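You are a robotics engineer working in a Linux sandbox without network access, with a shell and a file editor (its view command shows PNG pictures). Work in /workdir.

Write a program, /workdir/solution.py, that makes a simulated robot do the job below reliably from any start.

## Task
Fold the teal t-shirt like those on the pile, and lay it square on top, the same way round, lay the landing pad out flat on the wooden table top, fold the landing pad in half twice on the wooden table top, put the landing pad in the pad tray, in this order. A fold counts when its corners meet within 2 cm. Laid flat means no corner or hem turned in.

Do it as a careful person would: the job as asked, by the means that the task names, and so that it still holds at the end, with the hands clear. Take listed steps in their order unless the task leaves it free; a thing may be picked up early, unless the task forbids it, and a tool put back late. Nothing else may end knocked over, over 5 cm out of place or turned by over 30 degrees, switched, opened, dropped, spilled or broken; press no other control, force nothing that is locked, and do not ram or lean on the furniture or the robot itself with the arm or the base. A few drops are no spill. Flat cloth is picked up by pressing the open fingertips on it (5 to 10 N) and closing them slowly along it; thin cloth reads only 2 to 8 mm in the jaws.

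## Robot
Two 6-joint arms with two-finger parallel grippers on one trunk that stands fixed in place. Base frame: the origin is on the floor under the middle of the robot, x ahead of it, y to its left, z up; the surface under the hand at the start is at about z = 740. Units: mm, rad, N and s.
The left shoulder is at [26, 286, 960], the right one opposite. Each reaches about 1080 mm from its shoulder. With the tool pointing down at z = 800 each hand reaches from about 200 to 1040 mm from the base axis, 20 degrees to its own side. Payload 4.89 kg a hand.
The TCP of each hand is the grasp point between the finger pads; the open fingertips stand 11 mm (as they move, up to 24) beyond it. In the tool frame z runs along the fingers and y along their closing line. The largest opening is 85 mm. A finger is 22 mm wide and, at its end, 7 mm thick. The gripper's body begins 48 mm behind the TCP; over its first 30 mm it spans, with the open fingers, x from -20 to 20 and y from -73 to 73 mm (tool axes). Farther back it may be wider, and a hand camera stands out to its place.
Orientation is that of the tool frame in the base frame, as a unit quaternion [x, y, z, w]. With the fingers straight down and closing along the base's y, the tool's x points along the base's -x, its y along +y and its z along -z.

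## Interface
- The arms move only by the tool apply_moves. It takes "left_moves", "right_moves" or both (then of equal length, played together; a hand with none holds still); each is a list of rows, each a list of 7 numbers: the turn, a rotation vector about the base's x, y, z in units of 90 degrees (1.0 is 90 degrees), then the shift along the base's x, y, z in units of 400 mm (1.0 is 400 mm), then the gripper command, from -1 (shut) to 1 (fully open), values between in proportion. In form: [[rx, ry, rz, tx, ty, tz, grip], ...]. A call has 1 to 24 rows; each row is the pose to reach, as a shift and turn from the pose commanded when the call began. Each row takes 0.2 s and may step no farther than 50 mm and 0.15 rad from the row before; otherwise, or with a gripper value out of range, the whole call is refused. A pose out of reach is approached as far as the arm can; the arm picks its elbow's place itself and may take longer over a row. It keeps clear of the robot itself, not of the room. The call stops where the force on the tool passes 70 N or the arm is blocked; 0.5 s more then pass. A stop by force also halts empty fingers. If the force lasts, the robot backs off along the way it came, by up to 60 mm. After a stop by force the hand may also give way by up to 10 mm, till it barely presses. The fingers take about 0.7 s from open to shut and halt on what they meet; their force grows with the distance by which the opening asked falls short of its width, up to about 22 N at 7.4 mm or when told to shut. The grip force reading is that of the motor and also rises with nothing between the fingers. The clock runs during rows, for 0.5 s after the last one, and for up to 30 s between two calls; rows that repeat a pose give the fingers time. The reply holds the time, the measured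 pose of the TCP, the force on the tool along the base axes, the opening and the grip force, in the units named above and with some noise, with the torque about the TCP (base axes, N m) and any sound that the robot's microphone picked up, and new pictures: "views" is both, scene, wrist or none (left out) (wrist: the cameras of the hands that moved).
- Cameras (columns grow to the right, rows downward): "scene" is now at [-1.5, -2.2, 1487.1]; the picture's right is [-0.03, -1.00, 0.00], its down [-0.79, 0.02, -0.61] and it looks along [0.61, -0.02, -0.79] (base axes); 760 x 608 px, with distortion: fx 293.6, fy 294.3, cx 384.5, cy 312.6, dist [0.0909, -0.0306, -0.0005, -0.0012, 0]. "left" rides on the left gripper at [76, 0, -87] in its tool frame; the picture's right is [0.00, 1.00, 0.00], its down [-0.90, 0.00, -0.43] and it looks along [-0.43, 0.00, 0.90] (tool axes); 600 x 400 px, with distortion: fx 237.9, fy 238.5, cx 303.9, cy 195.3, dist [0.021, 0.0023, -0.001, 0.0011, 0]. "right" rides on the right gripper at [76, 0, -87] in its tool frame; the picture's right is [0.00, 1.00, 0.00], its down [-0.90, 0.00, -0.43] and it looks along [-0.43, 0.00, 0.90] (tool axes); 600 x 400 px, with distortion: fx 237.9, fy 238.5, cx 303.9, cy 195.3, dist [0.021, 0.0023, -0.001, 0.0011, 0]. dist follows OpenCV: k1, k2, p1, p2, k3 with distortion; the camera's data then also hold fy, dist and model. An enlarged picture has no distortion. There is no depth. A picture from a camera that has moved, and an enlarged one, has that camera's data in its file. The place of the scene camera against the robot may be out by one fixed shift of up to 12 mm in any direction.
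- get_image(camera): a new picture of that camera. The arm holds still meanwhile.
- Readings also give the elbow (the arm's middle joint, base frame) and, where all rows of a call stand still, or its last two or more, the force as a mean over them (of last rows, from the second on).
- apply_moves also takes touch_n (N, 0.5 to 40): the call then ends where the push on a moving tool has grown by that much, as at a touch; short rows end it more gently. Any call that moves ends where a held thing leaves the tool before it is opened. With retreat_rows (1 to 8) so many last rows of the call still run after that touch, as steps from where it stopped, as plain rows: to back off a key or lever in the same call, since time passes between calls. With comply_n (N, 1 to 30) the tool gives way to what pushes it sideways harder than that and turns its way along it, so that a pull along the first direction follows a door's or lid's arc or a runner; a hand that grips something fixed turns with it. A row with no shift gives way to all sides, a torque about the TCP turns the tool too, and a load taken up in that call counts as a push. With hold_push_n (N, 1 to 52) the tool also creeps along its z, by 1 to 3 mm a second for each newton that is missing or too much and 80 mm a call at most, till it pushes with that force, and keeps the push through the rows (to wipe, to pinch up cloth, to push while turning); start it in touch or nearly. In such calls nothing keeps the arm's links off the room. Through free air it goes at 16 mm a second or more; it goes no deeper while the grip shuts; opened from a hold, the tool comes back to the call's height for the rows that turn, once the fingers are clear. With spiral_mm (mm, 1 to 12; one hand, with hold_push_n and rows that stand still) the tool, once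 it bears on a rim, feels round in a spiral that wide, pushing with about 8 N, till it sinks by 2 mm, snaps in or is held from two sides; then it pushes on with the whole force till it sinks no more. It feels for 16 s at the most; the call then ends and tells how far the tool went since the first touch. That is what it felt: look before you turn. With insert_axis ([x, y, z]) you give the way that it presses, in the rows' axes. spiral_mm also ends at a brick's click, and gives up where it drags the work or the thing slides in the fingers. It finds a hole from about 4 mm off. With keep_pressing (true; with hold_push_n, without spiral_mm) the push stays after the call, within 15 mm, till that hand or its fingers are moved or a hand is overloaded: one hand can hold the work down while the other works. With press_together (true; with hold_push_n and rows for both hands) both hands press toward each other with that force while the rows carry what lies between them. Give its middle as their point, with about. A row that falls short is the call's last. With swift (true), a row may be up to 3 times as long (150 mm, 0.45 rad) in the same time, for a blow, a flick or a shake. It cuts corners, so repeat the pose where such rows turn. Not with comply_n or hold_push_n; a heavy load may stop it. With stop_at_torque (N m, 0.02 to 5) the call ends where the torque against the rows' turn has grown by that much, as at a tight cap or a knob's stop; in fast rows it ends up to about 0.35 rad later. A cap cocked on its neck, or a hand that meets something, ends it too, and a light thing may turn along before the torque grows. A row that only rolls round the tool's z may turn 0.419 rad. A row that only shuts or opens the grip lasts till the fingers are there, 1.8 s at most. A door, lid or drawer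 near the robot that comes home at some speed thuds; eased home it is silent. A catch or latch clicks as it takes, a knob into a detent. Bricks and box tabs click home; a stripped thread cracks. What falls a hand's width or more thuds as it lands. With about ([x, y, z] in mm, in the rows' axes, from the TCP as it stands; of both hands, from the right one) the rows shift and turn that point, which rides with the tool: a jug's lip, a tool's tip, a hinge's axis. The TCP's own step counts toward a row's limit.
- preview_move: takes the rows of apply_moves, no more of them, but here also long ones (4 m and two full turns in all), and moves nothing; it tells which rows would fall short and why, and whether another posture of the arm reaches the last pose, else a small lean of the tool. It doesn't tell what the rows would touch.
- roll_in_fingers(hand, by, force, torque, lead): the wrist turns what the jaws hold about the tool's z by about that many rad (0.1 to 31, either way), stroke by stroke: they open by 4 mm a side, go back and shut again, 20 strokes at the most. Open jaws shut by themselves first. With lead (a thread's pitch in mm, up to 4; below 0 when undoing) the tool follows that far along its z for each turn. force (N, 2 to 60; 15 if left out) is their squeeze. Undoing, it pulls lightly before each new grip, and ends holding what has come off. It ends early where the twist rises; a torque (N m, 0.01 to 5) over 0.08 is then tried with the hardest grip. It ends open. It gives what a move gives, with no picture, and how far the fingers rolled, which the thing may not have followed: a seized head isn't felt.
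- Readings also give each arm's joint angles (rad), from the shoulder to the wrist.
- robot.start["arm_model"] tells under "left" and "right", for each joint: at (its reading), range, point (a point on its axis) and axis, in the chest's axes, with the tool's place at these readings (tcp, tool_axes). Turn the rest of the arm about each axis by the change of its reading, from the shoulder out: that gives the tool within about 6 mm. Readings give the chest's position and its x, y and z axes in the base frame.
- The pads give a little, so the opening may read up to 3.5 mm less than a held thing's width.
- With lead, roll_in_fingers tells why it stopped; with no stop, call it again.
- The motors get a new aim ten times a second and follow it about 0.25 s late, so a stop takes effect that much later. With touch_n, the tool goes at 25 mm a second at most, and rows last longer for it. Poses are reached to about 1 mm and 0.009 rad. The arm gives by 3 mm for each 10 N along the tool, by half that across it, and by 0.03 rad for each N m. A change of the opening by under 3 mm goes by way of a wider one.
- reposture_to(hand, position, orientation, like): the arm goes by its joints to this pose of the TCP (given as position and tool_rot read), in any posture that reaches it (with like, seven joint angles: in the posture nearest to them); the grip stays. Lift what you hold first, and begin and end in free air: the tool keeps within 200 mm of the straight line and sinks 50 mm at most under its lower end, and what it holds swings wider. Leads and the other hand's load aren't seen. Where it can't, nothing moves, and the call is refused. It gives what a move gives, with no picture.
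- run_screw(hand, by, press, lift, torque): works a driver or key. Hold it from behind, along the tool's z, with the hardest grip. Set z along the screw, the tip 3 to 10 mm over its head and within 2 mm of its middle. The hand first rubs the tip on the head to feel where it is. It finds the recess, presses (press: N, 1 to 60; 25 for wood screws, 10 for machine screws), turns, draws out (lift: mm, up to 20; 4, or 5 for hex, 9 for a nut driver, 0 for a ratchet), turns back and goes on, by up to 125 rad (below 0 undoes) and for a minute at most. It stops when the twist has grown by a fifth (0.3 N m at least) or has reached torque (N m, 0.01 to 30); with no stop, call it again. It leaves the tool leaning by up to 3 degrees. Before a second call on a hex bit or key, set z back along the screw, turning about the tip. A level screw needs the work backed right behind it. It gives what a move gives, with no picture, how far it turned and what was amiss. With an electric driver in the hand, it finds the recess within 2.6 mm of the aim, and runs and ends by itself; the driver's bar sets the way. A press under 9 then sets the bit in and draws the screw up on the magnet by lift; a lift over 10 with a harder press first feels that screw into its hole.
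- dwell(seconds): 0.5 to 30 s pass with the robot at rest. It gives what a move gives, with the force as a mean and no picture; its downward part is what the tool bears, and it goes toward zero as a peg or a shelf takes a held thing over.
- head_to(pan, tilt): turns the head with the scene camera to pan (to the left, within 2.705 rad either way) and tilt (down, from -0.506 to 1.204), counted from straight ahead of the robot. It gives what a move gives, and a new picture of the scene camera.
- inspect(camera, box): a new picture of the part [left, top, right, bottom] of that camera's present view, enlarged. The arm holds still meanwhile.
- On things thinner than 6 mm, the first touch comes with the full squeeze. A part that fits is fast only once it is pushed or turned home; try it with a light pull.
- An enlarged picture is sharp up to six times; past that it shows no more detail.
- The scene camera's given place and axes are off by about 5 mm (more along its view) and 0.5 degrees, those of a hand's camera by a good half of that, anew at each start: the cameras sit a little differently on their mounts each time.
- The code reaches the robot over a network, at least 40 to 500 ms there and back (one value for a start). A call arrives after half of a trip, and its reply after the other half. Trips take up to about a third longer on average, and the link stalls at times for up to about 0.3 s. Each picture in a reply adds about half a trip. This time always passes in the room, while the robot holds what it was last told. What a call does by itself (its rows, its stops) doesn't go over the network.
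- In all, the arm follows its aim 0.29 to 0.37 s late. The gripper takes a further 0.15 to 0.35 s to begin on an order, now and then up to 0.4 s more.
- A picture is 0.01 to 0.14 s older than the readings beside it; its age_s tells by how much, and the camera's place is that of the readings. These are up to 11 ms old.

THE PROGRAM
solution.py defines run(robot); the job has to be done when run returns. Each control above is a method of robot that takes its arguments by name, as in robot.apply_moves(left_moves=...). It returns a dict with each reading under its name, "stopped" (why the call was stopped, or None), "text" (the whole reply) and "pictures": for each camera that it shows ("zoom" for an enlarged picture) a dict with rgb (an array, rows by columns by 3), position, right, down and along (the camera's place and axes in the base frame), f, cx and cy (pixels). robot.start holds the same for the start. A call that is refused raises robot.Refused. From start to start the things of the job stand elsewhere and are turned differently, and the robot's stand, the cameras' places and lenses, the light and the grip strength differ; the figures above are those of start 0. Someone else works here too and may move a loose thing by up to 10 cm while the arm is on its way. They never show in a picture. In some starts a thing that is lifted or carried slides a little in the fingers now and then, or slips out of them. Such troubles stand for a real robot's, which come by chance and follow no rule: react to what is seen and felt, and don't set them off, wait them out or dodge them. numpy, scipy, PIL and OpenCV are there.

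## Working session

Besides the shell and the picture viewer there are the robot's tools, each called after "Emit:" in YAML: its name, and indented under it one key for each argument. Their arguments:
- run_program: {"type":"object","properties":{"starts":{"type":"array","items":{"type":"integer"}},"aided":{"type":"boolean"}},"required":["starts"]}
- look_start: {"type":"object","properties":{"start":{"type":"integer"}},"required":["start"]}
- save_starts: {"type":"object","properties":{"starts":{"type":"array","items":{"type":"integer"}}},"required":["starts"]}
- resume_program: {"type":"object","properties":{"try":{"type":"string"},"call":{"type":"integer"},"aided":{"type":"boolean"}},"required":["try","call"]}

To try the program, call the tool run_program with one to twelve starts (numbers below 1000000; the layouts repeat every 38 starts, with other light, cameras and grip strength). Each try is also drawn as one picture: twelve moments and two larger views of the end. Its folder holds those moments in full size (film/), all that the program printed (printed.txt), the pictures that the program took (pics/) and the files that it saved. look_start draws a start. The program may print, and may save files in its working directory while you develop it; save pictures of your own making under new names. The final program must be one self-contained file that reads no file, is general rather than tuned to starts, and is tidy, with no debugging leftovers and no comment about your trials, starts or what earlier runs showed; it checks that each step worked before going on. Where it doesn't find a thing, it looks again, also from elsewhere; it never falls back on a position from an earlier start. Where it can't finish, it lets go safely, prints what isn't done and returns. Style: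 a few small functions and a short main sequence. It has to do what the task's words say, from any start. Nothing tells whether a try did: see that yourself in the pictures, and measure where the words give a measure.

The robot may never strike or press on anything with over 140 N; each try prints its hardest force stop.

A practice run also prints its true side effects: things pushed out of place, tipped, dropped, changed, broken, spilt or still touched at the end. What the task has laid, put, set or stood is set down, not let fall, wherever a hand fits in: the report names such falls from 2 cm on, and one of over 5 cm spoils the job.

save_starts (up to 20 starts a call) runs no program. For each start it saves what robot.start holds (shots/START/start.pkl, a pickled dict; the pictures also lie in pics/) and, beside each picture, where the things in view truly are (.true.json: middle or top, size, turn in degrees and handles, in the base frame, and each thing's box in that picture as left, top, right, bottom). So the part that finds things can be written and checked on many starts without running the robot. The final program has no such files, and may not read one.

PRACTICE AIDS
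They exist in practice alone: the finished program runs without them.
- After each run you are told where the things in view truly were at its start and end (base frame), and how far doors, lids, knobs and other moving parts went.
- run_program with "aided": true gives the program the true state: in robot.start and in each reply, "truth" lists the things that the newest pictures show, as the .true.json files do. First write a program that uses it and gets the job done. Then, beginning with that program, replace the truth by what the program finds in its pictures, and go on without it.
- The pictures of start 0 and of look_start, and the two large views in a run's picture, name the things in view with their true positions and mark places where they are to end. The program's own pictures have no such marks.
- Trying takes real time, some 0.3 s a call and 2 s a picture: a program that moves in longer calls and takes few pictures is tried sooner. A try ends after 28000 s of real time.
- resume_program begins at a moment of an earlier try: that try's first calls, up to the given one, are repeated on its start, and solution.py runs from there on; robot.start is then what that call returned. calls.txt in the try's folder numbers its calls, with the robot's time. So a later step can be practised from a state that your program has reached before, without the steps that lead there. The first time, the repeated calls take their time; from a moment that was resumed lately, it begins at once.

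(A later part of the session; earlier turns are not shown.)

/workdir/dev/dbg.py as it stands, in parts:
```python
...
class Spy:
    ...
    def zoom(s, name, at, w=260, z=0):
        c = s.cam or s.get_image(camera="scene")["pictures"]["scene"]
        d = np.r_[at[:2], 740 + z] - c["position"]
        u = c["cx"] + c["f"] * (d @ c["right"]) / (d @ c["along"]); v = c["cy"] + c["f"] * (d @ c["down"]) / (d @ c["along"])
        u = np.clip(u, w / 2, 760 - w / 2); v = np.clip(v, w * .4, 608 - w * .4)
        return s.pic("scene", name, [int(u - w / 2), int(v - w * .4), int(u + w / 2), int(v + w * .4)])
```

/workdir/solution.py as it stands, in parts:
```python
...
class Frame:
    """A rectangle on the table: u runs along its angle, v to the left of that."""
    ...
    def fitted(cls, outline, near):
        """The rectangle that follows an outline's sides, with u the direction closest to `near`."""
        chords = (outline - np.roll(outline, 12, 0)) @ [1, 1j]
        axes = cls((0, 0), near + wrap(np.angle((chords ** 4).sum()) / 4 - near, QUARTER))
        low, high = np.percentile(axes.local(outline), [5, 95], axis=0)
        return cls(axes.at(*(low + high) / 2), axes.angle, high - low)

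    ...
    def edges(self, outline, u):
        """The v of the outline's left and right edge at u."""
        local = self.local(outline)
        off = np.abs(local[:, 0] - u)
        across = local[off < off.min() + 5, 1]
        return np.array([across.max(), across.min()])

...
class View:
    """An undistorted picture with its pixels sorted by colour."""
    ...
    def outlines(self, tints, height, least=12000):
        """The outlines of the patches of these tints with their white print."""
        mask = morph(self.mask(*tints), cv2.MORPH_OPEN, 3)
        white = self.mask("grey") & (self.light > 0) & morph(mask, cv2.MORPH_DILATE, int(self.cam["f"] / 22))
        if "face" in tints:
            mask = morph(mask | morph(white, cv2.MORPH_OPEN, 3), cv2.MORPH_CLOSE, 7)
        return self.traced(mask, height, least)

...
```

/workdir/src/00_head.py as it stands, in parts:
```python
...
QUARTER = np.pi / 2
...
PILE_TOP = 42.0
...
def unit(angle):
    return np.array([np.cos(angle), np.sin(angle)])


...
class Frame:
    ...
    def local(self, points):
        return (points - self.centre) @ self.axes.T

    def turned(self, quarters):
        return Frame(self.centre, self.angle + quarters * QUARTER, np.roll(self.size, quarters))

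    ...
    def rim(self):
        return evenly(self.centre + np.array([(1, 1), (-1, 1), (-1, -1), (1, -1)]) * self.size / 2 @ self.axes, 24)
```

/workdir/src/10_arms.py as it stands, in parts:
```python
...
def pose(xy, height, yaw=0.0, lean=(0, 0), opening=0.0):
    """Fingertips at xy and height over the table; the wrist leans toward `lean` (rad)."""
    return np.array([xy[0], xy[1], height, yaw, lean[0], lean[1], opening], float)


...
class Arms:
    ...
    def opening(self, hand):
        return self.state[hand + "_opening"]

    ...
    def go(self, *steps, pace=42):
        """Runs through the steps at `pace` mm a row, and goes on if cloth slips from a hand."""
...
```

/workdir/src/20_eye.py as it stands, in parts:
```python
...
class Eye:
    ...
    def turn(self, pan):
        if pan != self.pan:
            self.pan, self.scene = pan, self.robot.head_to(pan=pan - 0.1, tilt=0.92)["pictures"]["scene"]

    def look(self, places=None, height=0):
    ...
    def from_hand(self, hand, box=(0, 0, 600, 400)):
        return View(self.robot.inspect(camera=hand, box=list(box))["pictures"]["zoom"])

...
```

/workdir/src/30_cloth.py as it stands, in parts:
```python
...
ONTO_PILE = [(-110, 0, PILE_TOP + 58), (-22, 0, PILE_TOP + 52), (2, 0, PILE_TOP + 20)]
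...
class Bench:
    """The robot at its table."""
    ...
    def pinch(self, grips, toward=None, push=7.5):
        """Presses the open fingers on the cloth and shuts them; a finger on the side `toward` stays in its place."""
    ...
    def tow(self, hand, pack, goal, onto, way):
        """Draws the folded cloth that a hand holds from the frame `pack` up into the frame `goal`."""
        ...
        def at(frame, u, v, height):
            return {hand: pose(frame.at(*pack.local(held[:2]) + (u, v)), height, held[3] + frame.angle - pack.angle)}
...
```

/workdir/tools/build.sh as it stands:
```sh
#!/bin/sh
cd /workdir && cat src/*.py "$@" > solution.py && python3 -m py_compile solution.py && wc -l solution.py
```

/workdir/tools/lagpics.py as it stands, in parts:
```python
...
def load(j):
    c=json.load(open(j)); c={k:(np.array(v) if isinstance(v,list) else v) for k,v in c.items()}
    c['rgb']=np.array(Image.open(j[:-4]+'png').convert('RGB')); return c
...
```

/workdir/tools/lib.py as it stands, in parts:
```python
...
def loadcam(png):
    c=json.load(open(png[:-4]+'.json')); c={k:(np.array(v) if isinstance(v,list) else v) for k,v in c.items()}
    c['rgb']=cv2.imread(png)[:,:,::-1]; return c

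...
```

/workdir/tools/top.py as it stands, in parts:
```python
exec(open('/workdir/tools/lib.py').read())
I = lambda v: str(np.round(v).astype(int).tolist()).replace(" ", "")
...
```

```bash
cd /workdir; cat src/20_eye.py
```

```text
# ---------------------------------------------------------------- pictures

# log(red / green) and log(blue / green), counted from those of the wood
TINTS = {"wood": (0, 0), "face": (0.43, -0.49), "back": (0.43, -0.17), "grey": (-0.22, 0.35),
         "teal": (-0.8, 0.42), "blue": (-0.69, 0.9), "joint": (-0.58, 0.57)}
COLOURS = {"t-shirt": ["teal"], "pad": ["face", "back"], "tray": ["blue"]}


def project(cam, points):
    seen = (np.asarray(points, float) - cam["position"]) @ np.c_[cam["right"], cam["down"], cam["along"]]
    flat = seen[..., :2] / np.maximum(seen[..., 2:], 1)
    k1, k2 = cam.get("dist", (0, 0))[:2]
    r2 = np.minimum((flat ** 2).sum(-1, keepdims=True), 2)
    return flat * (1 + k1 * r2 + k2 * r2 ** 2) * cam["f"] + (cam["cx"], cam["cy"])


def raised(xy, height):
    xy = np.atleast_2d(xy)
    return np.c_[xy, np.full(len(xy), TABLE + height)]


def corrected(cam, error):
    turn = Rot.from_rotvec(error[3:])
    return {**cam, "position": cam["position"] + error[:3], **{k: turn.apply(cam[k]) for k in ("right", "down", "along")}}


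def morph(mask, how, size):
    return cv2.morphologyEx(np.uint8(mask), how, cv2.getStructuringElement(cv2.MORPH_ELLIPSE, (size | 1, size | 1)))


class View:
    """An undistorted picture with its pixels sorted by colour."""

    def __init__(self, cam):
        self.cam = cam
        self.logs = np.log(cv2.GaussianBlur(np.float32(cam["rgb"]), (0, 0), 1) + 4)
        tint = self.logs[..., ::2] - self.logs[..., 1:2]
        wood = np.abs(tint - (0.24, -0.39)).max(-1) < 0.16
        tint -= np.median(tint[wood], 0) if wood.any() else (0.24, -0.39)
        self.light = self.logs[..., 1] - np.median(self.logs[wood | ~wood.any(), 1])
        self.kind = np.argmin([np.linalg.norm(tint - t, axis=-1) for t in TINTS.values()], 0)
        self.kind[self.mask("wood") & (self.light < -0.9)] = list(TINTS).index("grey")

    def mask(self, *tints):
        return np.isin(self.kind, [list(TINTS).index(t) for t in tints])

    def shows(self, tints, places, height=0):
        """Which of these places on the table show one of the tints."""
        pixels = project(self.cam, raised(places, height))
        return ndimage.map_coordinates(np.uint8(self.mask(*tints)), pixels.T[::-1], order=0) > 0

    def on_plane(self, pixels, height):
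        c = self.cam
        flat = (np.atleast_2d(pixels) - (c["cx"], c["cy"])) / c["f"]
        rays = flat @ [c["right"], c["down"]] + c["along"]
        return c["position"][:2] + rays[:, :2] * (TABLE + height - c["position"][2]) / np.minimum(rays[:, 2:], -0.05)

    def traced(self, mask, height, least):
        """The outlines in mm of a mask's patches of at least that area, the largest first."""
        found = sorted(cv2.findContours(mask, cv2.RETR_EXTERNAL, cv2.CHAIN_APPROX_NONE)[0], key=cv2.contourArea)
        outlines = [self.on_plane(c[:, 0], height) for c in found[::-1]]
        return [evenly(o) for o in outlines if area(o) > least and np.linalg.norm(o.mean(0)) < 1400]

    def outlines(self, tints, height, least=12000):
        """The outlines of the patches of these tints with their white print."""
        mask = morph(self.mask(*tints), cv2.MORPH_OPEN, 3)
        white = self.mask("grey") & (self.light > 0) & morph(mask, cv2.MORPH_DILATE, int(self.cam["f"] / 22))
        if "face" in tints:
            mask = morph(mask | morph(white, cv2.MORPH_OPEN, 3), cv2.MORPH_CLOSE, 7)
        return self.traced(mask, height, least)

    def layers(self, height):
        """The outlines of the stretches of the pad that no edge crosses."""
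        light = self.logs[..., :2].mean(-1)
        edges = ndimage.gaussian_gradient_magnitude(light - ndimage.gaussian_filter(light, 4), 1) > 6 / self.cam["f"]
        return self.traced(morph(self.mask(*COLOURS["pad"]) & ~edges, cv2.MORPH_OPEN, 7), height, 300)


class Eye:
    """Finds things on the table in enlarged pictures."""

    def __init__(self, robot, arms):
        self.robot, self.arms, self.error, self.pan = robot, arms, np.zeros(6), None

    def turn(self, pan):
        if pan != self.pan:
            self.pan, self.scene = pan, self.robot.head_to(pan=pan - 0.1, tilt=0.92)["pictures"]["scene"]

    def look(self, places=None, height=0):
        size = np.array(self.scene["rgb"].shape[1::-1])
        box = np.r_[0, 0, size]
        if places is not None:
            pixels = project(self.scene, raised(places, height))
            low = np.clip(pixels.min(0) - 25, 0, size - 60)
            box = np.r_[low, np.clip(pixels.max(0) + 25, low + 60, size)]
        zoom = self.robot.inspect(camera="scene", box=box.astype(int).tolist())["pictures"]["zoom"]
        return View(corrected(zoom, self.error))

    def from_hand(self, hand, box=(0, 0, 600, 400)):
        return View(self.robot.inspect(camera=hand, box=list(box))["pictures"]["zoom"])

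    def find(self, thing, height, near=None):
        """The outline of a thing: the patch of its colour that is nearest to a place, or else the largest."""
        for aside, pan in ((0, 0), (200, 0), (200, 0.45), (200, -0.45)):
            self.arms.park(aside)
            self.turn(pan)
            patches = self.look().outlines(COLOURS[thing], height)
            patches = [o for o in patches if near is None or depth(o, near) > -90]
            if not patches:
                continue
            rough = patches[0] if near is None else max(patches, key=lambda o: depth(o, near))
            self.view = self.look(rough, height)
            patches = [o for o in self.view.outlines(COLOURS[thing], height) if depth(hull(o), rough.mean(0)) > 0]
            if patches:
                return patches[0]
        raise Failed(f"the {thing} is nowhere to be seen")

    def confirm(self, outline, height):
        """Makes sure that no bare table shows where a thing was seen."""
        inward = outline.mean(0) - outline
        inside = outline + 10 * inward / np.linalg.norm(inward, axis=1, keepdims=True)
        inside = [p for p in inside if depth(outline, p) > 5]
        require(self.look(outline, height).shows(["wood"], inside, height).mean() < 0.11, "something has been moved")

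    def fingertip(self, p):
        """The camera, the end of the dark fingers at pose p, and the pixel where it shows."""
        view = self.look(Frame(p[:2], 0, (120, 120)).rim(), p[2])
        end = p[:3] + TABLE * UP + rotation(p).apply([11, 0, -7])
        at, back = project(view.cam, [end, end - rotation(p).apply(UP)])
        steps = np.array([at - back, (at - back)[::-1] * (-1, 1)])
        light = view.logs.max(-1)
        pixels = np.stack(np.indices(light.shape)[::-1], -1)
        ahead, aside = np.moveaxis((pixels - at) @ np.linalg.inv(steps), -1, 0)
        near = (np.abs(aside) < 45) & (np.abs(ahead + 10) < 45)
        dark = near & (light < np.percentile(light[near], 3) + 0.8) & ~view.mask("teal", "blue")
        dark &= np.ptp(view.logs - np.median(view.logs[dark], 0), axis=-1) < 0.25
        patches, count = ndimage.label(morph(dark, cv2.MORPH_OPEN, 7))
        if not count:
            return None
        dark = patches == np.bincount(patches[patches > 0]).argmax()
        last = np.percentile(ahead[dark], 99.5)
        middle = np.percentile(aside[dark & (ahead > last - 10)], [3, 97]).mean()
        return view.cam, end, at + (last, middle) @ steps

    def calibrate(self):
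        """Finds how the head camera sits on its mount, from where it sees the fingertips."""
        self.turn(0)
        sights = []
        for spots in (((720, 200), (720, -400)), ((470, 130), (520, -330)), ((480, -80), (740, -240))):
            self.arms.go({h: pose(xy, 90, heading(xy), 0.45 * unit(heading(xy))) for h, xy in zip(HANDS, spots)})
            sights += filter(None, (self.fingertip(self.arms.at(h)) for h in HANDS))
        require(len(sights) > 2, "the fingertips are not to be seen")
        scale = np.repeat([8, 0.008], 3)

        def misfit(e, used, most):
            offs = [(project(corrected(c, e * scale), p) - seen) * 1000 / c["f"] for c, p, seen in used]
            return np.concatenate([e] + [off / np.hypot(1, np.linalg.norm(off) / most) for off in offs])
        guesses = [least_squares(misfit, np.zeros(6), args=(pair, np.inf)).x for pair in itertools.combinations(sights, 2)]
        fits = [least_squares(misfit, guess, args=(sights, 6)) for guess in guesses]
        self.error += min(fits, key=lambda fit: fit.cost).x * scale
```

```bash
cd /workdir; cat tools/lib.py | head -40; cat > /tmp/q.py <<'E'
import sys,json,numpy as np
sys.path.insert(0,'/workdir')
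from PIL import Image
import solution as S
def cam(p):
    c=json.load(open(p+'.json')); c={k:(np.array(v) if isinstance(v,list) else v) for k,v in c.items()}
    c['rgb']=np.array(Image.open(p+'.png').convert('RGB')); return c
for n,h in (('049',16),('050',16),('051',16),('052',16),('055',34)):
    c=cam('runs/089_start1091/pics/%s_zoom'%n)
    print(n,c['position'],c['f'],{k:v for k,v in c.items() if k in('time_s','camera')})
    for o in S.View(c).outlines(['teal'],h):
        f=S.Frame.fitted(o,0); print('  ',f.centre.round(1),round(f.angle,3),f.size.round(), f.edges(o,0).round(1))
E
python3 /tmp/q.py; ls runs/089_start1091/pics | tail -40 | tr '\n' ' '
```

```text
import glob,pickle,json,sys,time
for _f in sorted(glob.glob('/workdir/src/*.py')): exec(open(_f).read())
np.set_printoptions(suppress=True,precision=1,linewidth=200)
def loadcam(png):
    c=json.load(open(png[:-4]+'.json')); c={k:(np.array(v) if isinstance(v,list) else v) for k,v in c.items()}
    c['rgb']=cv2.imread(png)[:,:,::-1]; return c

def loadview(pkl):
    z=pickle.load(open(pkl,'rb')); hand=z['position'][2]<1400
    return View(corrected(z,z['error']*(not hand))), z['truth']
049 [  -2.5   -8.4 1486.2] 357.9 {}
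   [ 560.7 -177.5] -0.651 [409. 158.] [ 78.  -80.2]
   [ 489.  -552.5] 0.029 [215. 194.] [ 95.6 -98.1]
050 [  -2.5   -8.3 1486.2] 1220.2 {}
   [ 561.9 -179.3] -0.65 [420. 165.] [ 80.8 -83. ]
051 [  -2.5   -8.4 1486.2] 357.9 {}
   [ 560.9 -177.8] -0.653 [406. 156.] [ 78.  -80.3]
   [ 488.7 -552.6] 0.028 [215. 194.] [ 95.7 -97.8]
052 [  -2.5   -8.4 1486.2] 1220.2 {}
   [ 561.8 -179.5] -0.65 [420. 164.] [ 80.9 -82.9]
055 [  -2.5   -8.4 1486.2] 1205.7 {}
   [ 541.9 -170.4] -0.662 [386. 158.] [ 78.9 -81. ]
072_zoom.json 072_zoom.png 074_zoom.json 074_zoom.png 077_zoom.json 077_zoom.png 079_zoom.json 079_zoom.png 085_zoom.json 085_zoom.png 093_zoom.json 093_zoom.png 095_zoom.json 095_zoom.png 097_zoom.json 097_zoom.png 100_zoom.json 100_zoom.png 101_scene.json 101_scene.png 102_zoom.json 102_zoom.png 103_scene.json 103_scene.png 104_zoom.json 104_zoom.png 106_scene.json 106_scene.png 107_zoom.json 107_zoom.png 109_zoom.json 109_zoom.png 110_scene.json 110_scene.png 111_zoom.json 111_zoom.png 112_scene.json 112_scene.png 113_zoom.json 113_zoom.png 
```

```bash
cd /workdir; sed -i "s/for n,h in .*/for n,h in (('070',16),('072',16),('074',34),('077',34),('079',16)):/" /tmp/q.py; python3 /tmp/q.py
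```

```text
070 [  -2.5   -8.4 1486.2] 1858.6 {}
   [ 588.2 -177.9] 0.06 [223. 208.] [ 97.7 -96.5]
072 [  -2.5   -8.4 1486.2] 1858.6 {}
   [ 588.3 -178. ] 0.06 [223. 208.] [ 98.4 -96.9]
074 [ 480.  -648.9 1147.3] 239.5 {}
   [ 492.6 -555. ] 0.026 [204. 177.] [ 88.4 -86.2]
   [ 591.3 -229.8] 0.055 [202. 156.] [ 35.4 -76.3]
077 [ 448.9 -553.5 1149.3] 239.5 {}
   [ 491.8 -554.3] 0.027 [203. 174.] [ 87. -87.]
   [ 587.4 -202.7] 0.001 [203. 193.] [ 89.1 -94. ]
079 [  -2.5   -8.3 1486.2] 1794.2 {}
   [ 587.9 -176.3] 0.06 [222. 204.] [ 96.4 -97.7]
```

```bash
cd /workdir; cat > /tmp/q2.py <<'E'
exec(open('/workdir/tools/lib.py').read())
from multiprocessing import Pool
def one(d):
    ps=sorted(glob.glob(d+'/pics/*zoom.png'))
    js=[json.load(open(p[:-4]+'.json')) for p in ps]
    hand=[i for i,j in enumerate(js) if j['position'][2]<1400]
    k=[i for i in hand if i>hand[0]+6]
    if not k: return None
    p=ps[k[0]-1]; c=loadcam(p); o=View(c).outlines(['teal'],16)[0]; f=Frame.fitted(o,0)
    im=cv2.resize(c['rgb'][:,:,::-1],(300,240)); cv2.putText(im,d[-4:],(4,18),0,0.6,(0,0,255),2)
    return d,p[-12:],f.size,f.edges(o,0),im
ds=sorted(glob.glob('runs/08[789]_*'))
R=[r for r in Pool(4).map(one,ds) if r]
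for r in R: print(*r[:4])
ims=[r[4] for r in R]; ims+= [ims[0]*0]*(-len(ims)%6)
cv2.imwrite('my/packs.png',np.vstack([np.hstack(ims[i:i+6]) for i in range(0,len(ims),6)]))
E
python3 /tmp/q2.py
```

```text
runs/087_start1064 073_zoom.png [221.5 201.3] [ 97.7 -97.6]
runs/087_start1065 075_zoom.png [231.4 191.9] [ 94.2 -91.5]
runs/087_start1066 071_zoom.png [227.3 195.2] [ 94.3 -94. ]
runs/087_start1068 074_zoom.png [219.8 191.7] [ 91.4 -92.3]
runs/087_start1069 073_zoom.png [212.5 195.8] [ 93.  -92.9]
runs/087_start1070 070_zoom.png [216.9 192.4] [ 90.1 -93.7]
runs/087_start1072 071_zoom.png [223.4 195.2] [ 92.6 -95.9]
runs/087_start1073 072_zoom.png [231.2 192.1] [ 90.2 -93.9]
runs/087_start1074 073_zoom.png [226.6 197. ] [ 94.4 -97.9]
runs/087_start1075 073_zoom.png [216.7 179.7] [ 89.  -90.1]
runs/087_start1076 073_zoom.png [226.7 191.4] [ 93.3 -92.9]
runs/087_start1077 071_zoom.png [220.6 190.2] [ 94.  -89.5]
runs/088_start1078 072_zoom.png [218.5 209.8] [ 96.8 -97.9]
runs/088_start1079 073_zoom.png [230.5 190. ] [ 93.5 -94.1]
runs/088_start1081 074_zoom.png [228.3 194.1] [ 94.2 -93.7]
runs/088_start1082 071_zoom.png [215.7 199.2] [ 91.8 -91.5]
runs/088_start1083 071_zoom.png [223.7 184.4] [ 89.8 -89.7]
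runs/088_start1084 076_zoom.png [217.6 194.6] [ 95.4 -95.9]
runs/088_start1085 071_zoom.png [224.2 204.1] [ 98.7 -99.2]
runs/088_start1086 073_zoom.png [220.4 201.7] [ 93.  -98.1]
runs/088_start1090 072_zoom.png [226.2 191.6] [ 90.4 -94.7]
runs/088_start1092 073_zoom.png [216.7 191.8] [ 93.3 -92.2]
runs/088_start1097 072_zoom.png [230.7 193.3] [ 92.7 -92.9]
runs/088_start1104 070_zoom.png [220.1 184.9] [ 88.5 -91.2]
runs/089_start1067 072_zoom.png [233.3 207.2] [100.7 -96.4]
runs/089_start1071 072_zoom.png [222.5 186.2] [ 89.  -87.9]
runs/089_start1087 073_zoom.png [228.3 205.1] [ 97.2 -98. ]
runs/089_start1089 073_zoom.png [229.8 192.4] [ 94.4 -92.1]
runs/089_start1091 072_zoom.png [222.9 208.3] [ 98.4 -96.9]
runs/089_start1093 071_zoom.png [222.9 191.1] [ 91.4 -91.5]
runs/089_start1094 073_zoom.png [217.7 193.9] [ 88.7 -89.7]
runs/089_start1095 070_zoom.png [214.5 205.9] [ 86.3 -96.4]
runs/089_start1096 071_zoom.png [218.  183.3] [ 86.6 -91.3]
runs/089_start1100 073_zoom.png [234.2 205.1] [ 97.  -96.4]
runs/089_start1101 073_zoom.png [233.2 199.4] [100.  -97.9]
runs/089_start1130 073_zoom.png [228.8 196.6] [ 96.4 -94.6]
```

View /workdir/my/packs.png

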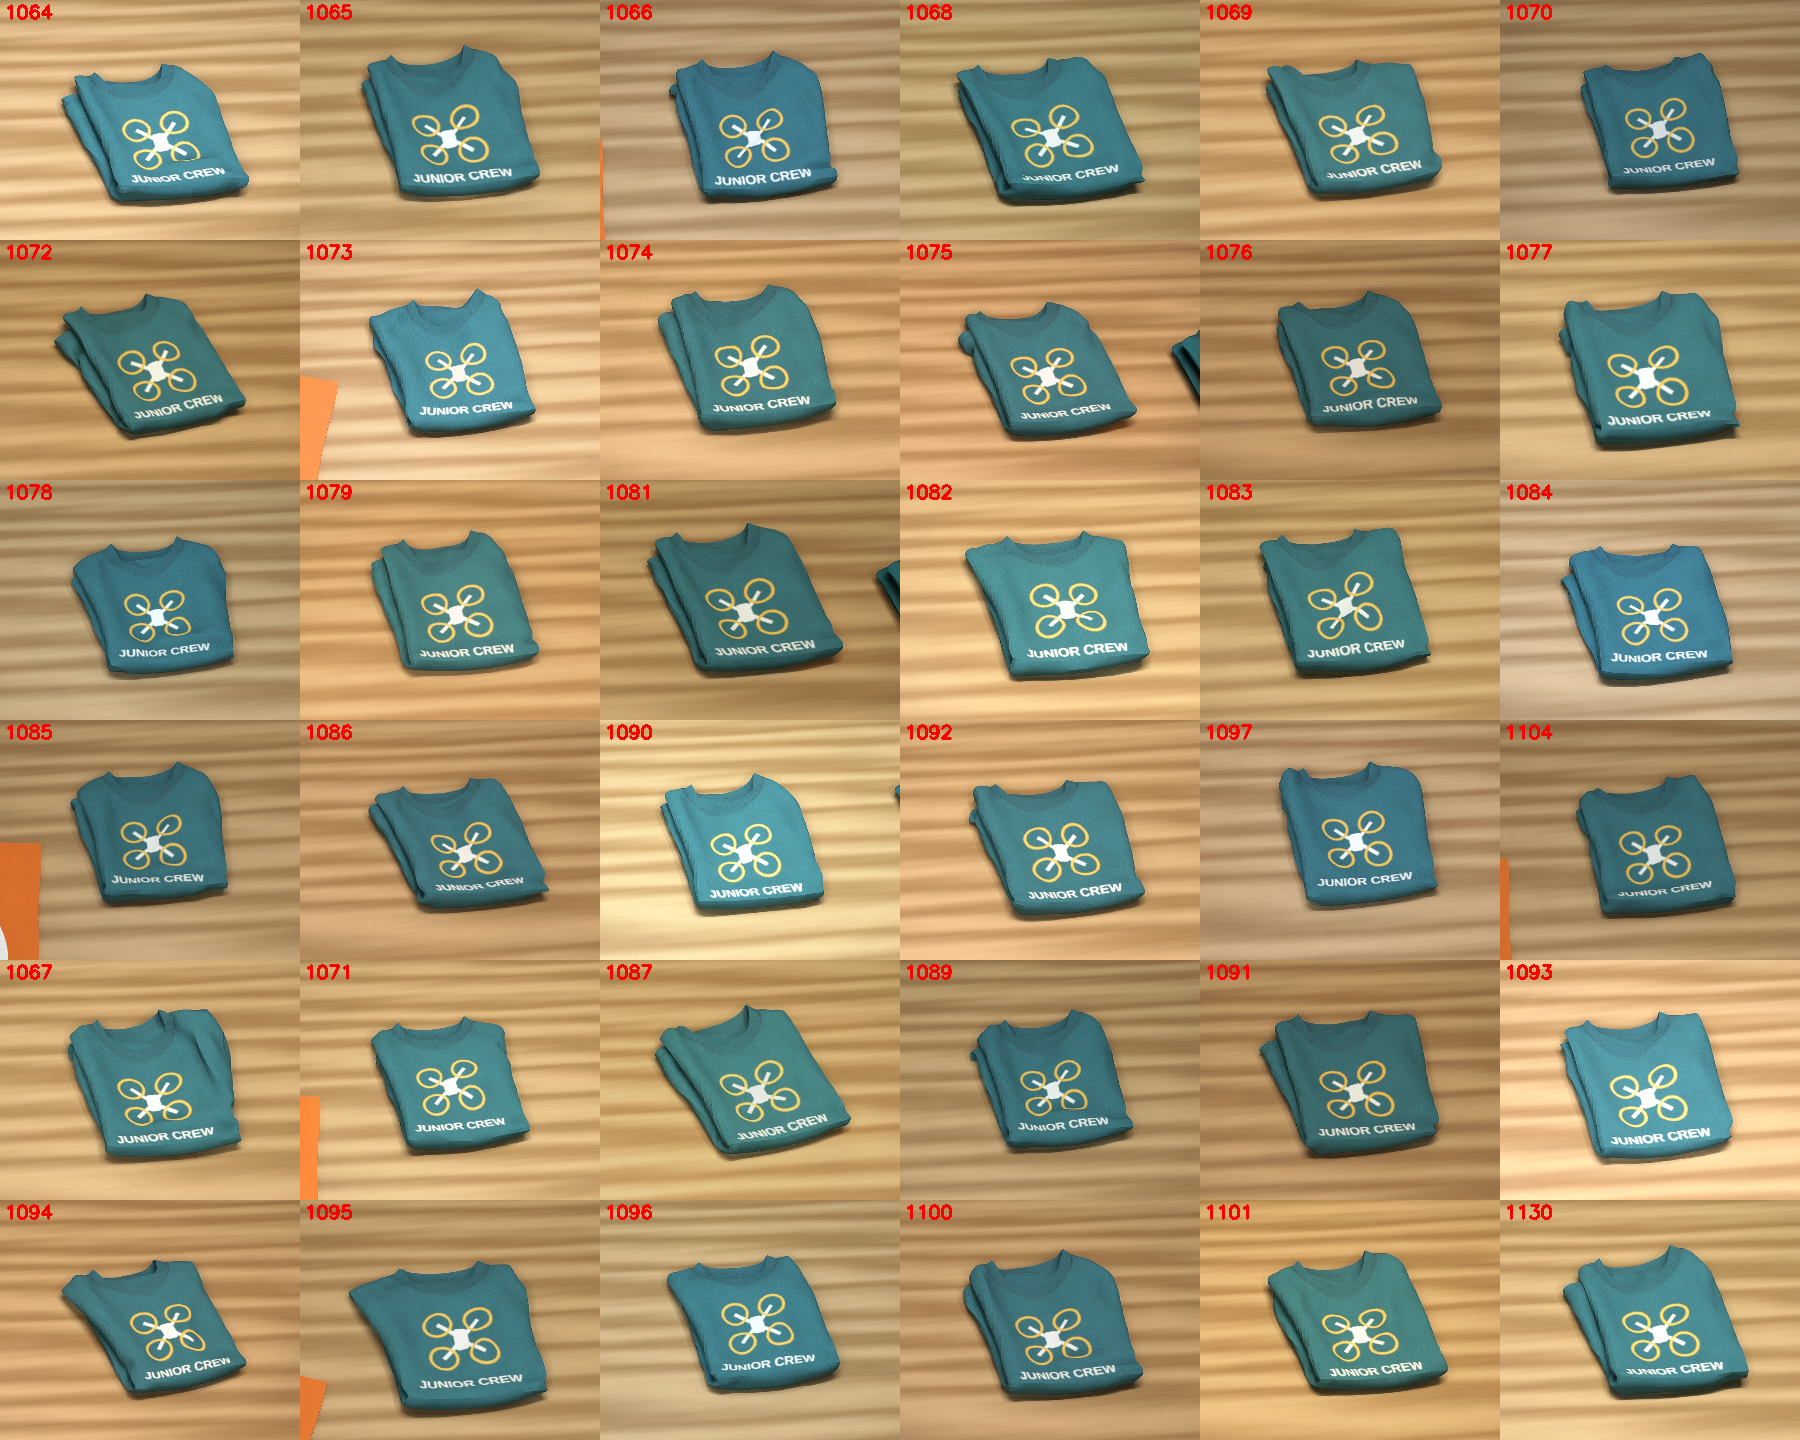

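```bash
cd /workdir; cat > dev/z.py <<'E'


def run(robot):
    bench = Bench(robot)
    arms = bench.arms
    play = arms.play

    def spy(rows, **o):
        play(rows, **o)
        print(np.round(arms.at("right"), 2), arms.opening("right"), arms.state["right_wrist_force"], arms.state["right_torque"], arms.state["stopped"])
    arms.play = spy
    bench.eye.turn(0)
    bench.eye.confirm = lambda *a: bench.eye.look(Frame((540, -330), 0, (300, 600)).rim(), 16)
    bench.seen["pile"] = None
    here = arms.at("right")
    pack = Frame(here[:2] + 87.9 * unit(here[3] + QUARTER), here[3], (223, 208))
    pile = Frame((491.8, -554.3), 0.027, (203, 174))
    grip = pose(pack.at(U, -96.9 + INSET), HEIGHT, pack.angle, -LEAN * pack.axes[1], OPEN)
    bench.pinch({"right": grip}, pack.centre)
    bench.eye.from_hand("right")
    bench.tow("right", pack.turned(-1), pile.turned(-1), "pile", ONTO_PILE)
    bench.arms.go({"right": pose(pile.centre + (25, 0), 290, 0, (0.1, 0), 85)})
    for o in bench.eye.from_hand("right").outlines(["teal"], PILE_TOP + 16):
        f = Frame.fitted(o, 0)
        print("top", pile.local(f.centre), f.angle - pile.angle, f.size)


U, INSET, HEIGHT, LEAN, OPEN = 0, 9, 7.5, 0.3, 64
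E
tools/build.sh dev/z.py
```

```text
1013 solution.py
```

Emit:
resume_program:
  try: "089_start1091"
  call: 63

```text
start 1091: the program ran to its end; ended at 141 s after 12 calls; force stops 0; side effects: none; picture: runs/090_start1091/film.png
truly, at the start (base frame, mm): teal t-shirt middle [556.0, -150.0, 742.0], its own corners (two of the hem, then the upper outer ends) [[325.0, 17.0, 742.0], [325.0, -316.0, 742.0], [671.0, -402.0, 743.0], [671.0, 102.0, 743.0]], the middle of its top edge [759.0, -150.0, 742.0], 100% lying open; landing pad middle [453.0, 219.0, 755.0], its own corners [[346.0, 333.0, 754.0], [343.0, 123.0, 741.0], [559.0, 127.0, 741.0], [557.0, 318.0, 741.0]], 35% lying open; wooden table top top [655.0, -150.0, 740.0], turned -90.0 degrees; pad tray top [645.0, 509.0, 744.0], turned 3.0 degrees; pad tray middle [645.0, 509.0, 757.0], turned 3.0 degrees
truly, at the end (base frame, mm): teal t-shirt middle [485.0, -545.0, 794.0], its own corners (two of the hem, then the upper outer ends) [[581.0, -471.0, 783.0], [545.0, -520.0, 783.0], [559.0, -538.0, 796.0], [536.0, -614.0, 805.0]], the middle of its top edge [595.0, -547.0, 783.0], 28% lying open; landing pad middle [453.0, 219.0, 755.0], its own corners [[346.0, 333.0, 754.0], [343.0, 123.0, 741.0], [559.0, 127.0, 741.0], [557.0, 318.0, 741.0]], 35% lying open; wooden table top top [655.0, -150.0, 740.0], turned -90.0 degrees; pad tray top [645.0, 509.0, 744.0], turned 3.0 degrees; folded teal t-shirt middle [495.0, -555.0, 771.0], turned -89.0 degrees; folded teal t-shirt middle [505.0, -551.0, 750.0], turned -91.0 degrees; pad tray middle [645.0, 509.0, 757.0], turned 3.0 degrees
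[ 5.9941e+02 -2.7036e+02  2.8700e+00  6.0000e-02  2.0000e-02 -2.8000e-01
  6.4000e+01] 65.5 [-1.1, -6.4, 10.8] [-0.43, -0.01, -0.01] None
[ 5.9774e+02 -2.4023e+02  7.1700e+00  6.0000e-02  2.0000e-02 -3.0000e-01
  0.0000e+00] 6.4 [-0.1, -1.9, 5.8] [0.03, 0.0, 0.0] None
[ 5.9748e+02 -2.4033e+02  8.1700e+00  6.0000e-02  1.0000e-02 -3.0000e-01
  0.0000e+00] 6.1 [0.6, -0.4, 3.9] [-0.02, -0.02, -0.03] None
[ 4.8585e+02 -3.0306e+02  1.0100e+02  3.0000e-02  0.0000e+00 -1.0000e-02
  0.0000e+00] 4.4 [-0.4, 1.1, -0.9] [0.02, -0.04, 0.0] None
[ 4.9555e+02 -6.1390e+02  6.0500e+01  2.0000e-02  0.0000e+00  0.0000e+00
  0.0000e+00] 4.4 [-0.2, 0.4, 1.1] [0.08, -0.02, 0.0] None
[ 4.9545e+02 -6.1380e+02  6.0400e+01  2.0000e-02  0.0000e+00  0.0000e+00
  3.0000e+01] 30.4 [-0.1, -0.3, 0.1] [-0.01, 0.0, -0.01] None
[ 4.9475e+02 -6.1600e+02  1.0140e+02  2.0000e-02  0.0000e+00  0.0000e+00
  3.0000e+01] 30.4 [0.8, -0.9, -0.3] [0.0, -0.01, 0.01] None
[ 5.1320e+02 -5.5495e+02  2.8612e+02  0.0000e+00  1.0000e-01  0.0000e+00
  8.5000e+01] 85.2 [-0.3, -0.7, 0.0] [0.03, 0.01, 0.02] None
top [-4.1512928  10.10857223] 0.0008137446839656913 [207.9248834  183.57920278]
```

```bash
cd /workdir; cp old/solution089.py solution.py; ls runs | tail -2; ls runs/090*/pics
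```

```text
089_start1130
090_start1091
081_zoom.json
081_zoom.png
082_scene.json
082_scene.png
086_zoom.json
086_zoom.png
089_zoom.json
089_zoom.png
095_zoom.json
095_zoom.png
```

```bash
cd /workdir; python3 - <<'E'
import cv2,numpy as np
ps=['runs/089_start1091/pics/079_zoom.png','runs/089_start1091/pics/085_zoom.png','runs/089_start1091/pics/093_zoom.png','runs/090_start1091/pics/086_zoom.png','runs/090_start1091/pics/089_zoom.png','runs/090_start1091/pics/095_zoom.png']
ims=[cv2.resize(cv2.imread(p),(600,420)) for p in ps]
cv2.imwrite('my/z1.png',np.vstack([np.hstack(ims[:3]),np.hstack(ims[3:])]))
E
grep -h -i "scoop\|opening" runs/08[0-6]*/printed.txt | head -20; cat dev/spy.py | head -30
```

```text
import pickle, time, sys, os, re, traceback
T0 = time.time(); BUDGET = 9999
STD = ("time_s", "left_", "right_", "chest", "head", "left joints", "right joints", "stops so far")
np.set_printoptions(suppress=True, precision=2, linewidth=200)
I = lambda v: str(np.round(v).astype(int).tolist()).replace(" ", "")
_m = re.search(r"start(\d+)", os.getcwd()); K = int(_m.group(1)) if _m else 0


class Spy:
    def __init__(s, robot):
        s.r = robot; s.start = robot.start; s.Refused = robot.Refused; s.truth = {}; s.n = 0; s.calls = 0; s.last = robot.start; s.zoom = None
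        sys.stdout = open("log.txt", "w", buffering=1)
        s.note(robot.start)

    def note(s, r):
        t = r.get("truth") or []
        for o in t if isinstance(t, list) else t.get("things", []):
            if o["name"].startswith("folded") and o["centre"][2] < 760: continue
            s.truth.setdefault(o["name"], {}).update(o)
            old = s.truth.get("_" + o["name"])
            if "corners" in o and (old is None or np.abs(np.array(old) - o["own_corners"]).max() > 2):
                s.truth["_" + o["name"]] = o["own_corners"]
                print("    TRUE", o["name"][:4], str([o["own_corners"], o.get("neck"), o["top_z"], o["lies_open"]]).replace(".0,", ",").replace(".0]", "]").replace(" ", ""))

    def __getattr__(s, name):
        def call(**kw):
            if s.last["time_s"] - s.start["time_s"] > BUDGET: raise TimeoutError("budget")
            r = getattr(s.r, name)(**kw)
```

View /workdir/my/z1.png

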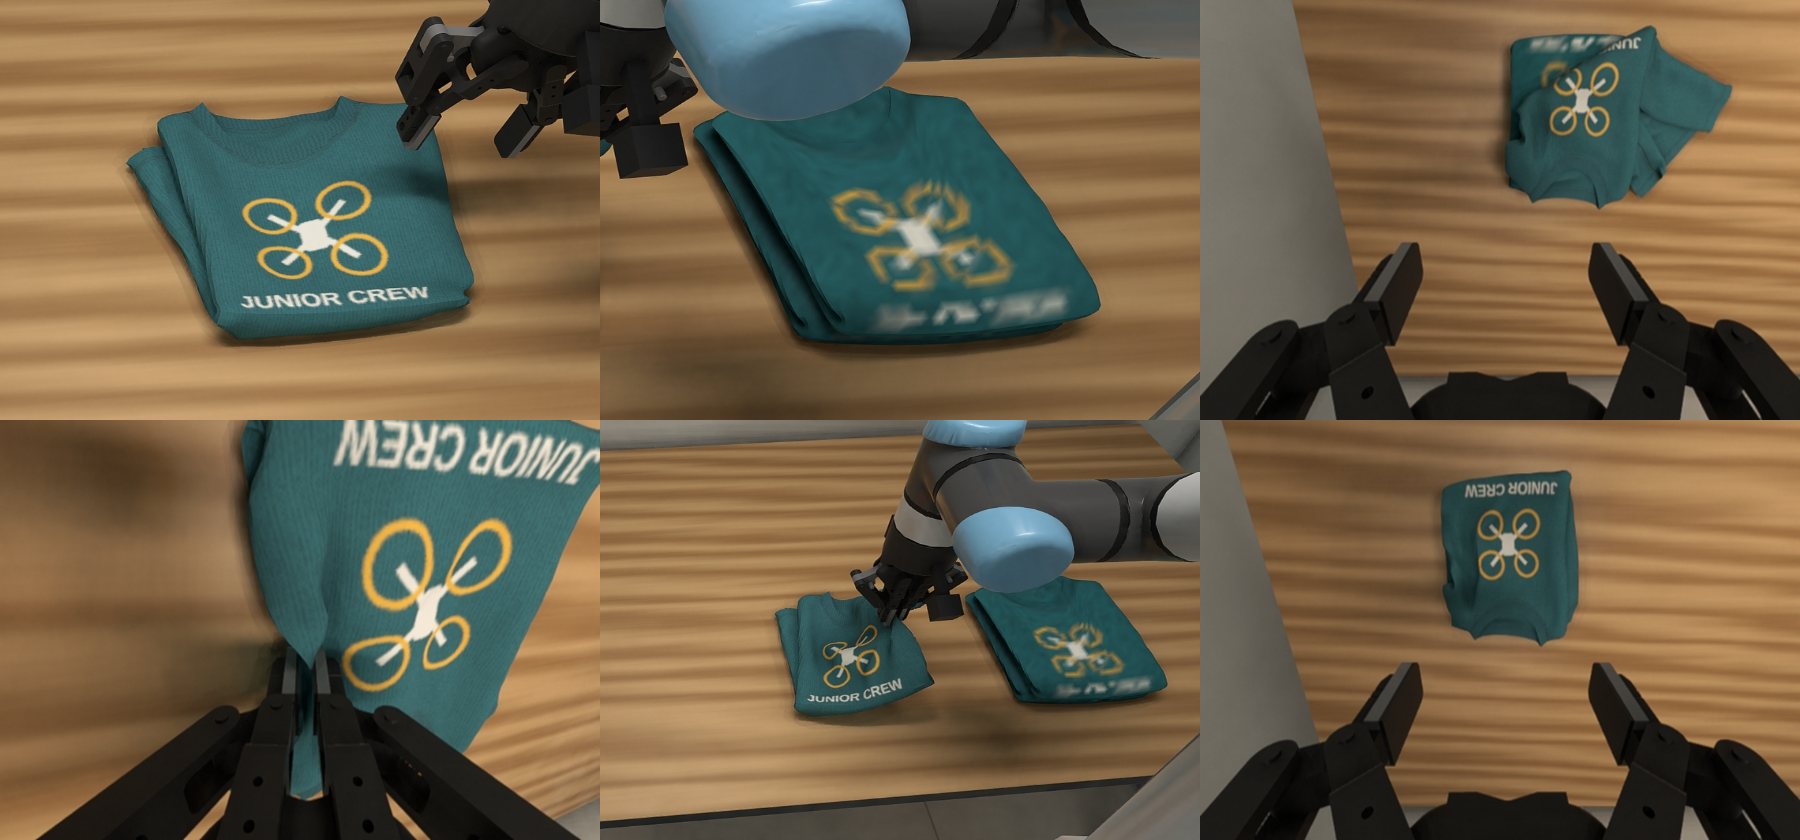

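```bash
cd /workdir; ls runs/080_start189; grep -n -i "hold_push" runs/080_start189/log.txt | head -4 | cut -c1-260; n=$(grep -n "hold_push" runs/080_start189/log.txt | sed -n 3p | cut -d: -f1); sed -n "$((n-2)),$((n+12))p" runs/080_start189/log.txt | cut -c1-240; sed -i 's/^U, INSET.*/np.set_printoptions(suppress=True, linewidth=200)\nU, INSET, HEIGHT, LEAN, OPEN = 0, 16, 7.5, 0.3, 64/' dev/z.py; tools/build.sh dev/z.py
```

```text
01_survey.pkl
01_survey.png
02_fold_sides.pkl
02_fold_sides.png
03_fold_across.pkl
03_fold_across.png
04_stack.pkl
04_stack.png
05_stack.pkl
05_stack.png
06_stack.pkl
06_stack.png
calls.txt
film
film.png
log.txt
pics
printed.txt
solution.py
1014 solution.py
sed: invalid option -- '2'
Usage: sed [OPTION]... {script-only-if-no-other-script} [input-file]...

  -n, --quiet, --silent
                 suppress automatic printing of pattern space
      --debug
                 annotate program execution
  -e script, --expression=script
                 add the script to the commands to be executed
  -f script-file, --file=script-file
                 add the contents of script-file to the commands to be executed
  --follow-symlinks
                 follow symlinks when processing in place
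  -i[SUFFIX], --in-place[=SUFFIX]
                 edit files in place (makes backup if SUFFIX supplied)
  -l N, --line-length=N
                 specify the desired line-wrap length for the 'l' command
  --posix
                 disable all GNU extensions.
  -E, -r, --regexp-extended
                 use extended regular expressions in the script
                 (for portability use POSIX -E).
  -s, --separate
                 consider files as separate rather than as a single,
                 continuous long stream.
      --sandbox
                 operate in sandbox mode (disable e/r/w commands).
  -u, --unbuffered
                 load minimal amounts of data from the input files and flush
                 the output buffers more often
  -z, --null-data
                 separate lines by NUL characters
      --help     display this help and exit
      --version  output version information and exit

If no -e, --expression, -f, or --file option is given, then the first
non-option argument is taken as the sed script to interpret.  All
remaining arguments are names of input files; if no input files are
specified, then the standard input is read.

GNU sed home page: <https://www.gnu.org/software/sed/>.
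General help using GNU software: <https://www.gnu.org/gethelp/>.
```

Emit:
resume_program:
  try: "089_start1091"
  call: 63

```text
start 1091: the program ran to its end; ended at 141 s after 12 calls; force stops 0; side effects: none; picture: runs/091_start1091/film.png
truly, at the start (base frame, mm): teal t-shirt middle [556.0, -150.0, 742.0], its own corners (two of the hem, then the upper outer ends) [[325.0, 17.0, 742.0], [325.0, -316.0, 742.0], [671.0, -402.0, 743.0], [671.0, 102.0, 743.0]], the middle of its top edge [759.0, -150.0, 742.0], 100% lying open; landing pad middle [453.0, 219.0, 755.0], its own corners [[346.0, 333.0, 754.0], [343.0, 123.0, 741.0], [559.0, 127.0, 741.0], [557.0, 318.0, 741.0]], 35% lying open; wooden table top top [655.0, -150.0, 740.0], turned -90.0 degrees; pad tray top [645.0, 509.0, 744.0], turned 3.0 degrees; pad tray middle [645.0, 509.0, 757.0], turned 3.0 degrees
truly, at the end (base frame, mm): teal t-shirt middle [492.0, -541.0, 794.0], its own corners (two of the hem, then the upper outer ends) [[595.0, -479.0, 782.0], [562.0, -549.0, 783.0], [565.0, -540.0, 800.0], [534.0, -612.0, 811.0]], the middle of its top edge [601.0, -552.0, 783.0], 27% lying open; landing pad middle [453.0, 219.0, 755.0], its own corners [[346.0, 333.0, 754.0], [343.0, 123.0, 741.0], [559.0, 127.0, 741.0], [557.0, 318.0, 741.0]], 35% lying open; wooden table top top [655.0, -150.0, 740.0], turned -90.0 degrees; pad tray top [645.0, 509.0, 744.0], turned 3.0 degrees; folded teal t-shirt middle [495.0, -555.0, 771.0], turned -89.0 degrees; folded teal t-shirt middle [505.0, -551.0, 750.0], turned -91.0 degrees; pad tray middle [645.0, 509.0, 757.0], turned 3.0 degrees
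[ 599.3  -263.71    2.88    0.06    0.02   -0.29   64.  ] 65.9 [-1.9, -7.0, 11.5] [-0.45, 0.02, -0.05] None
[ 596.98 -233.5     8.01    0.06    0.01   -0.3     0.  ] 7.6 [0.1, -2.0, 5.8] [0.03, -0.01, 0.0] None
[ 596.58 -233.8     9.01    0.06    0.01   -0.3     0.  ] 7.6 [0.4, -0.6, 3.8] [-0.02, -0.01, -0.03] None
[ 485.61 -296.4   100.7     0.03    0.      0.      0.  ] 7.1 [0.1, -0.4, 0.6] [0.0, -0.03, -0.02] None
[ 495.06 -607.45   60.8     0.02    0.01    0.      0.  ] 7.1 [0.2, 0.5, -0.2] [0.06, -0.01, -0.01] None
[ 495.06 -607.55   60.7     0.02    0.01    0.     30.  ] 29.9 [0.3, -0.3, 0.1] [-0.02, -0.01, 0.0] None
[ 494.56 -609.45  101.3     0.02    0.01    0.     30.  ] 29.9 [-0.9, 0.8, -0.9] [-0.01, 0.0, -0.01] None
[ 512.9  -555.25  287.01   -0.      0.1    -0.     85.  ] 85.3 [0.2, -0.2, -0.8] [0.0, 0.03, 0.02] None
top [ 1.83394683 10.35366161] -0.08364198790161168 [206.8953237  187.10665115]
```

```bash
cd /workdir; cp old/solution089.py solution.py; ls runs/091*/pics
```

```text
082_zoom.json
082_zoom.png
083_scene.json
083_scene.png
087_zoom.json
087_zoom.png
090_zoom.json
090_zoom.png
096_zoom.json
096_zoom.png
```

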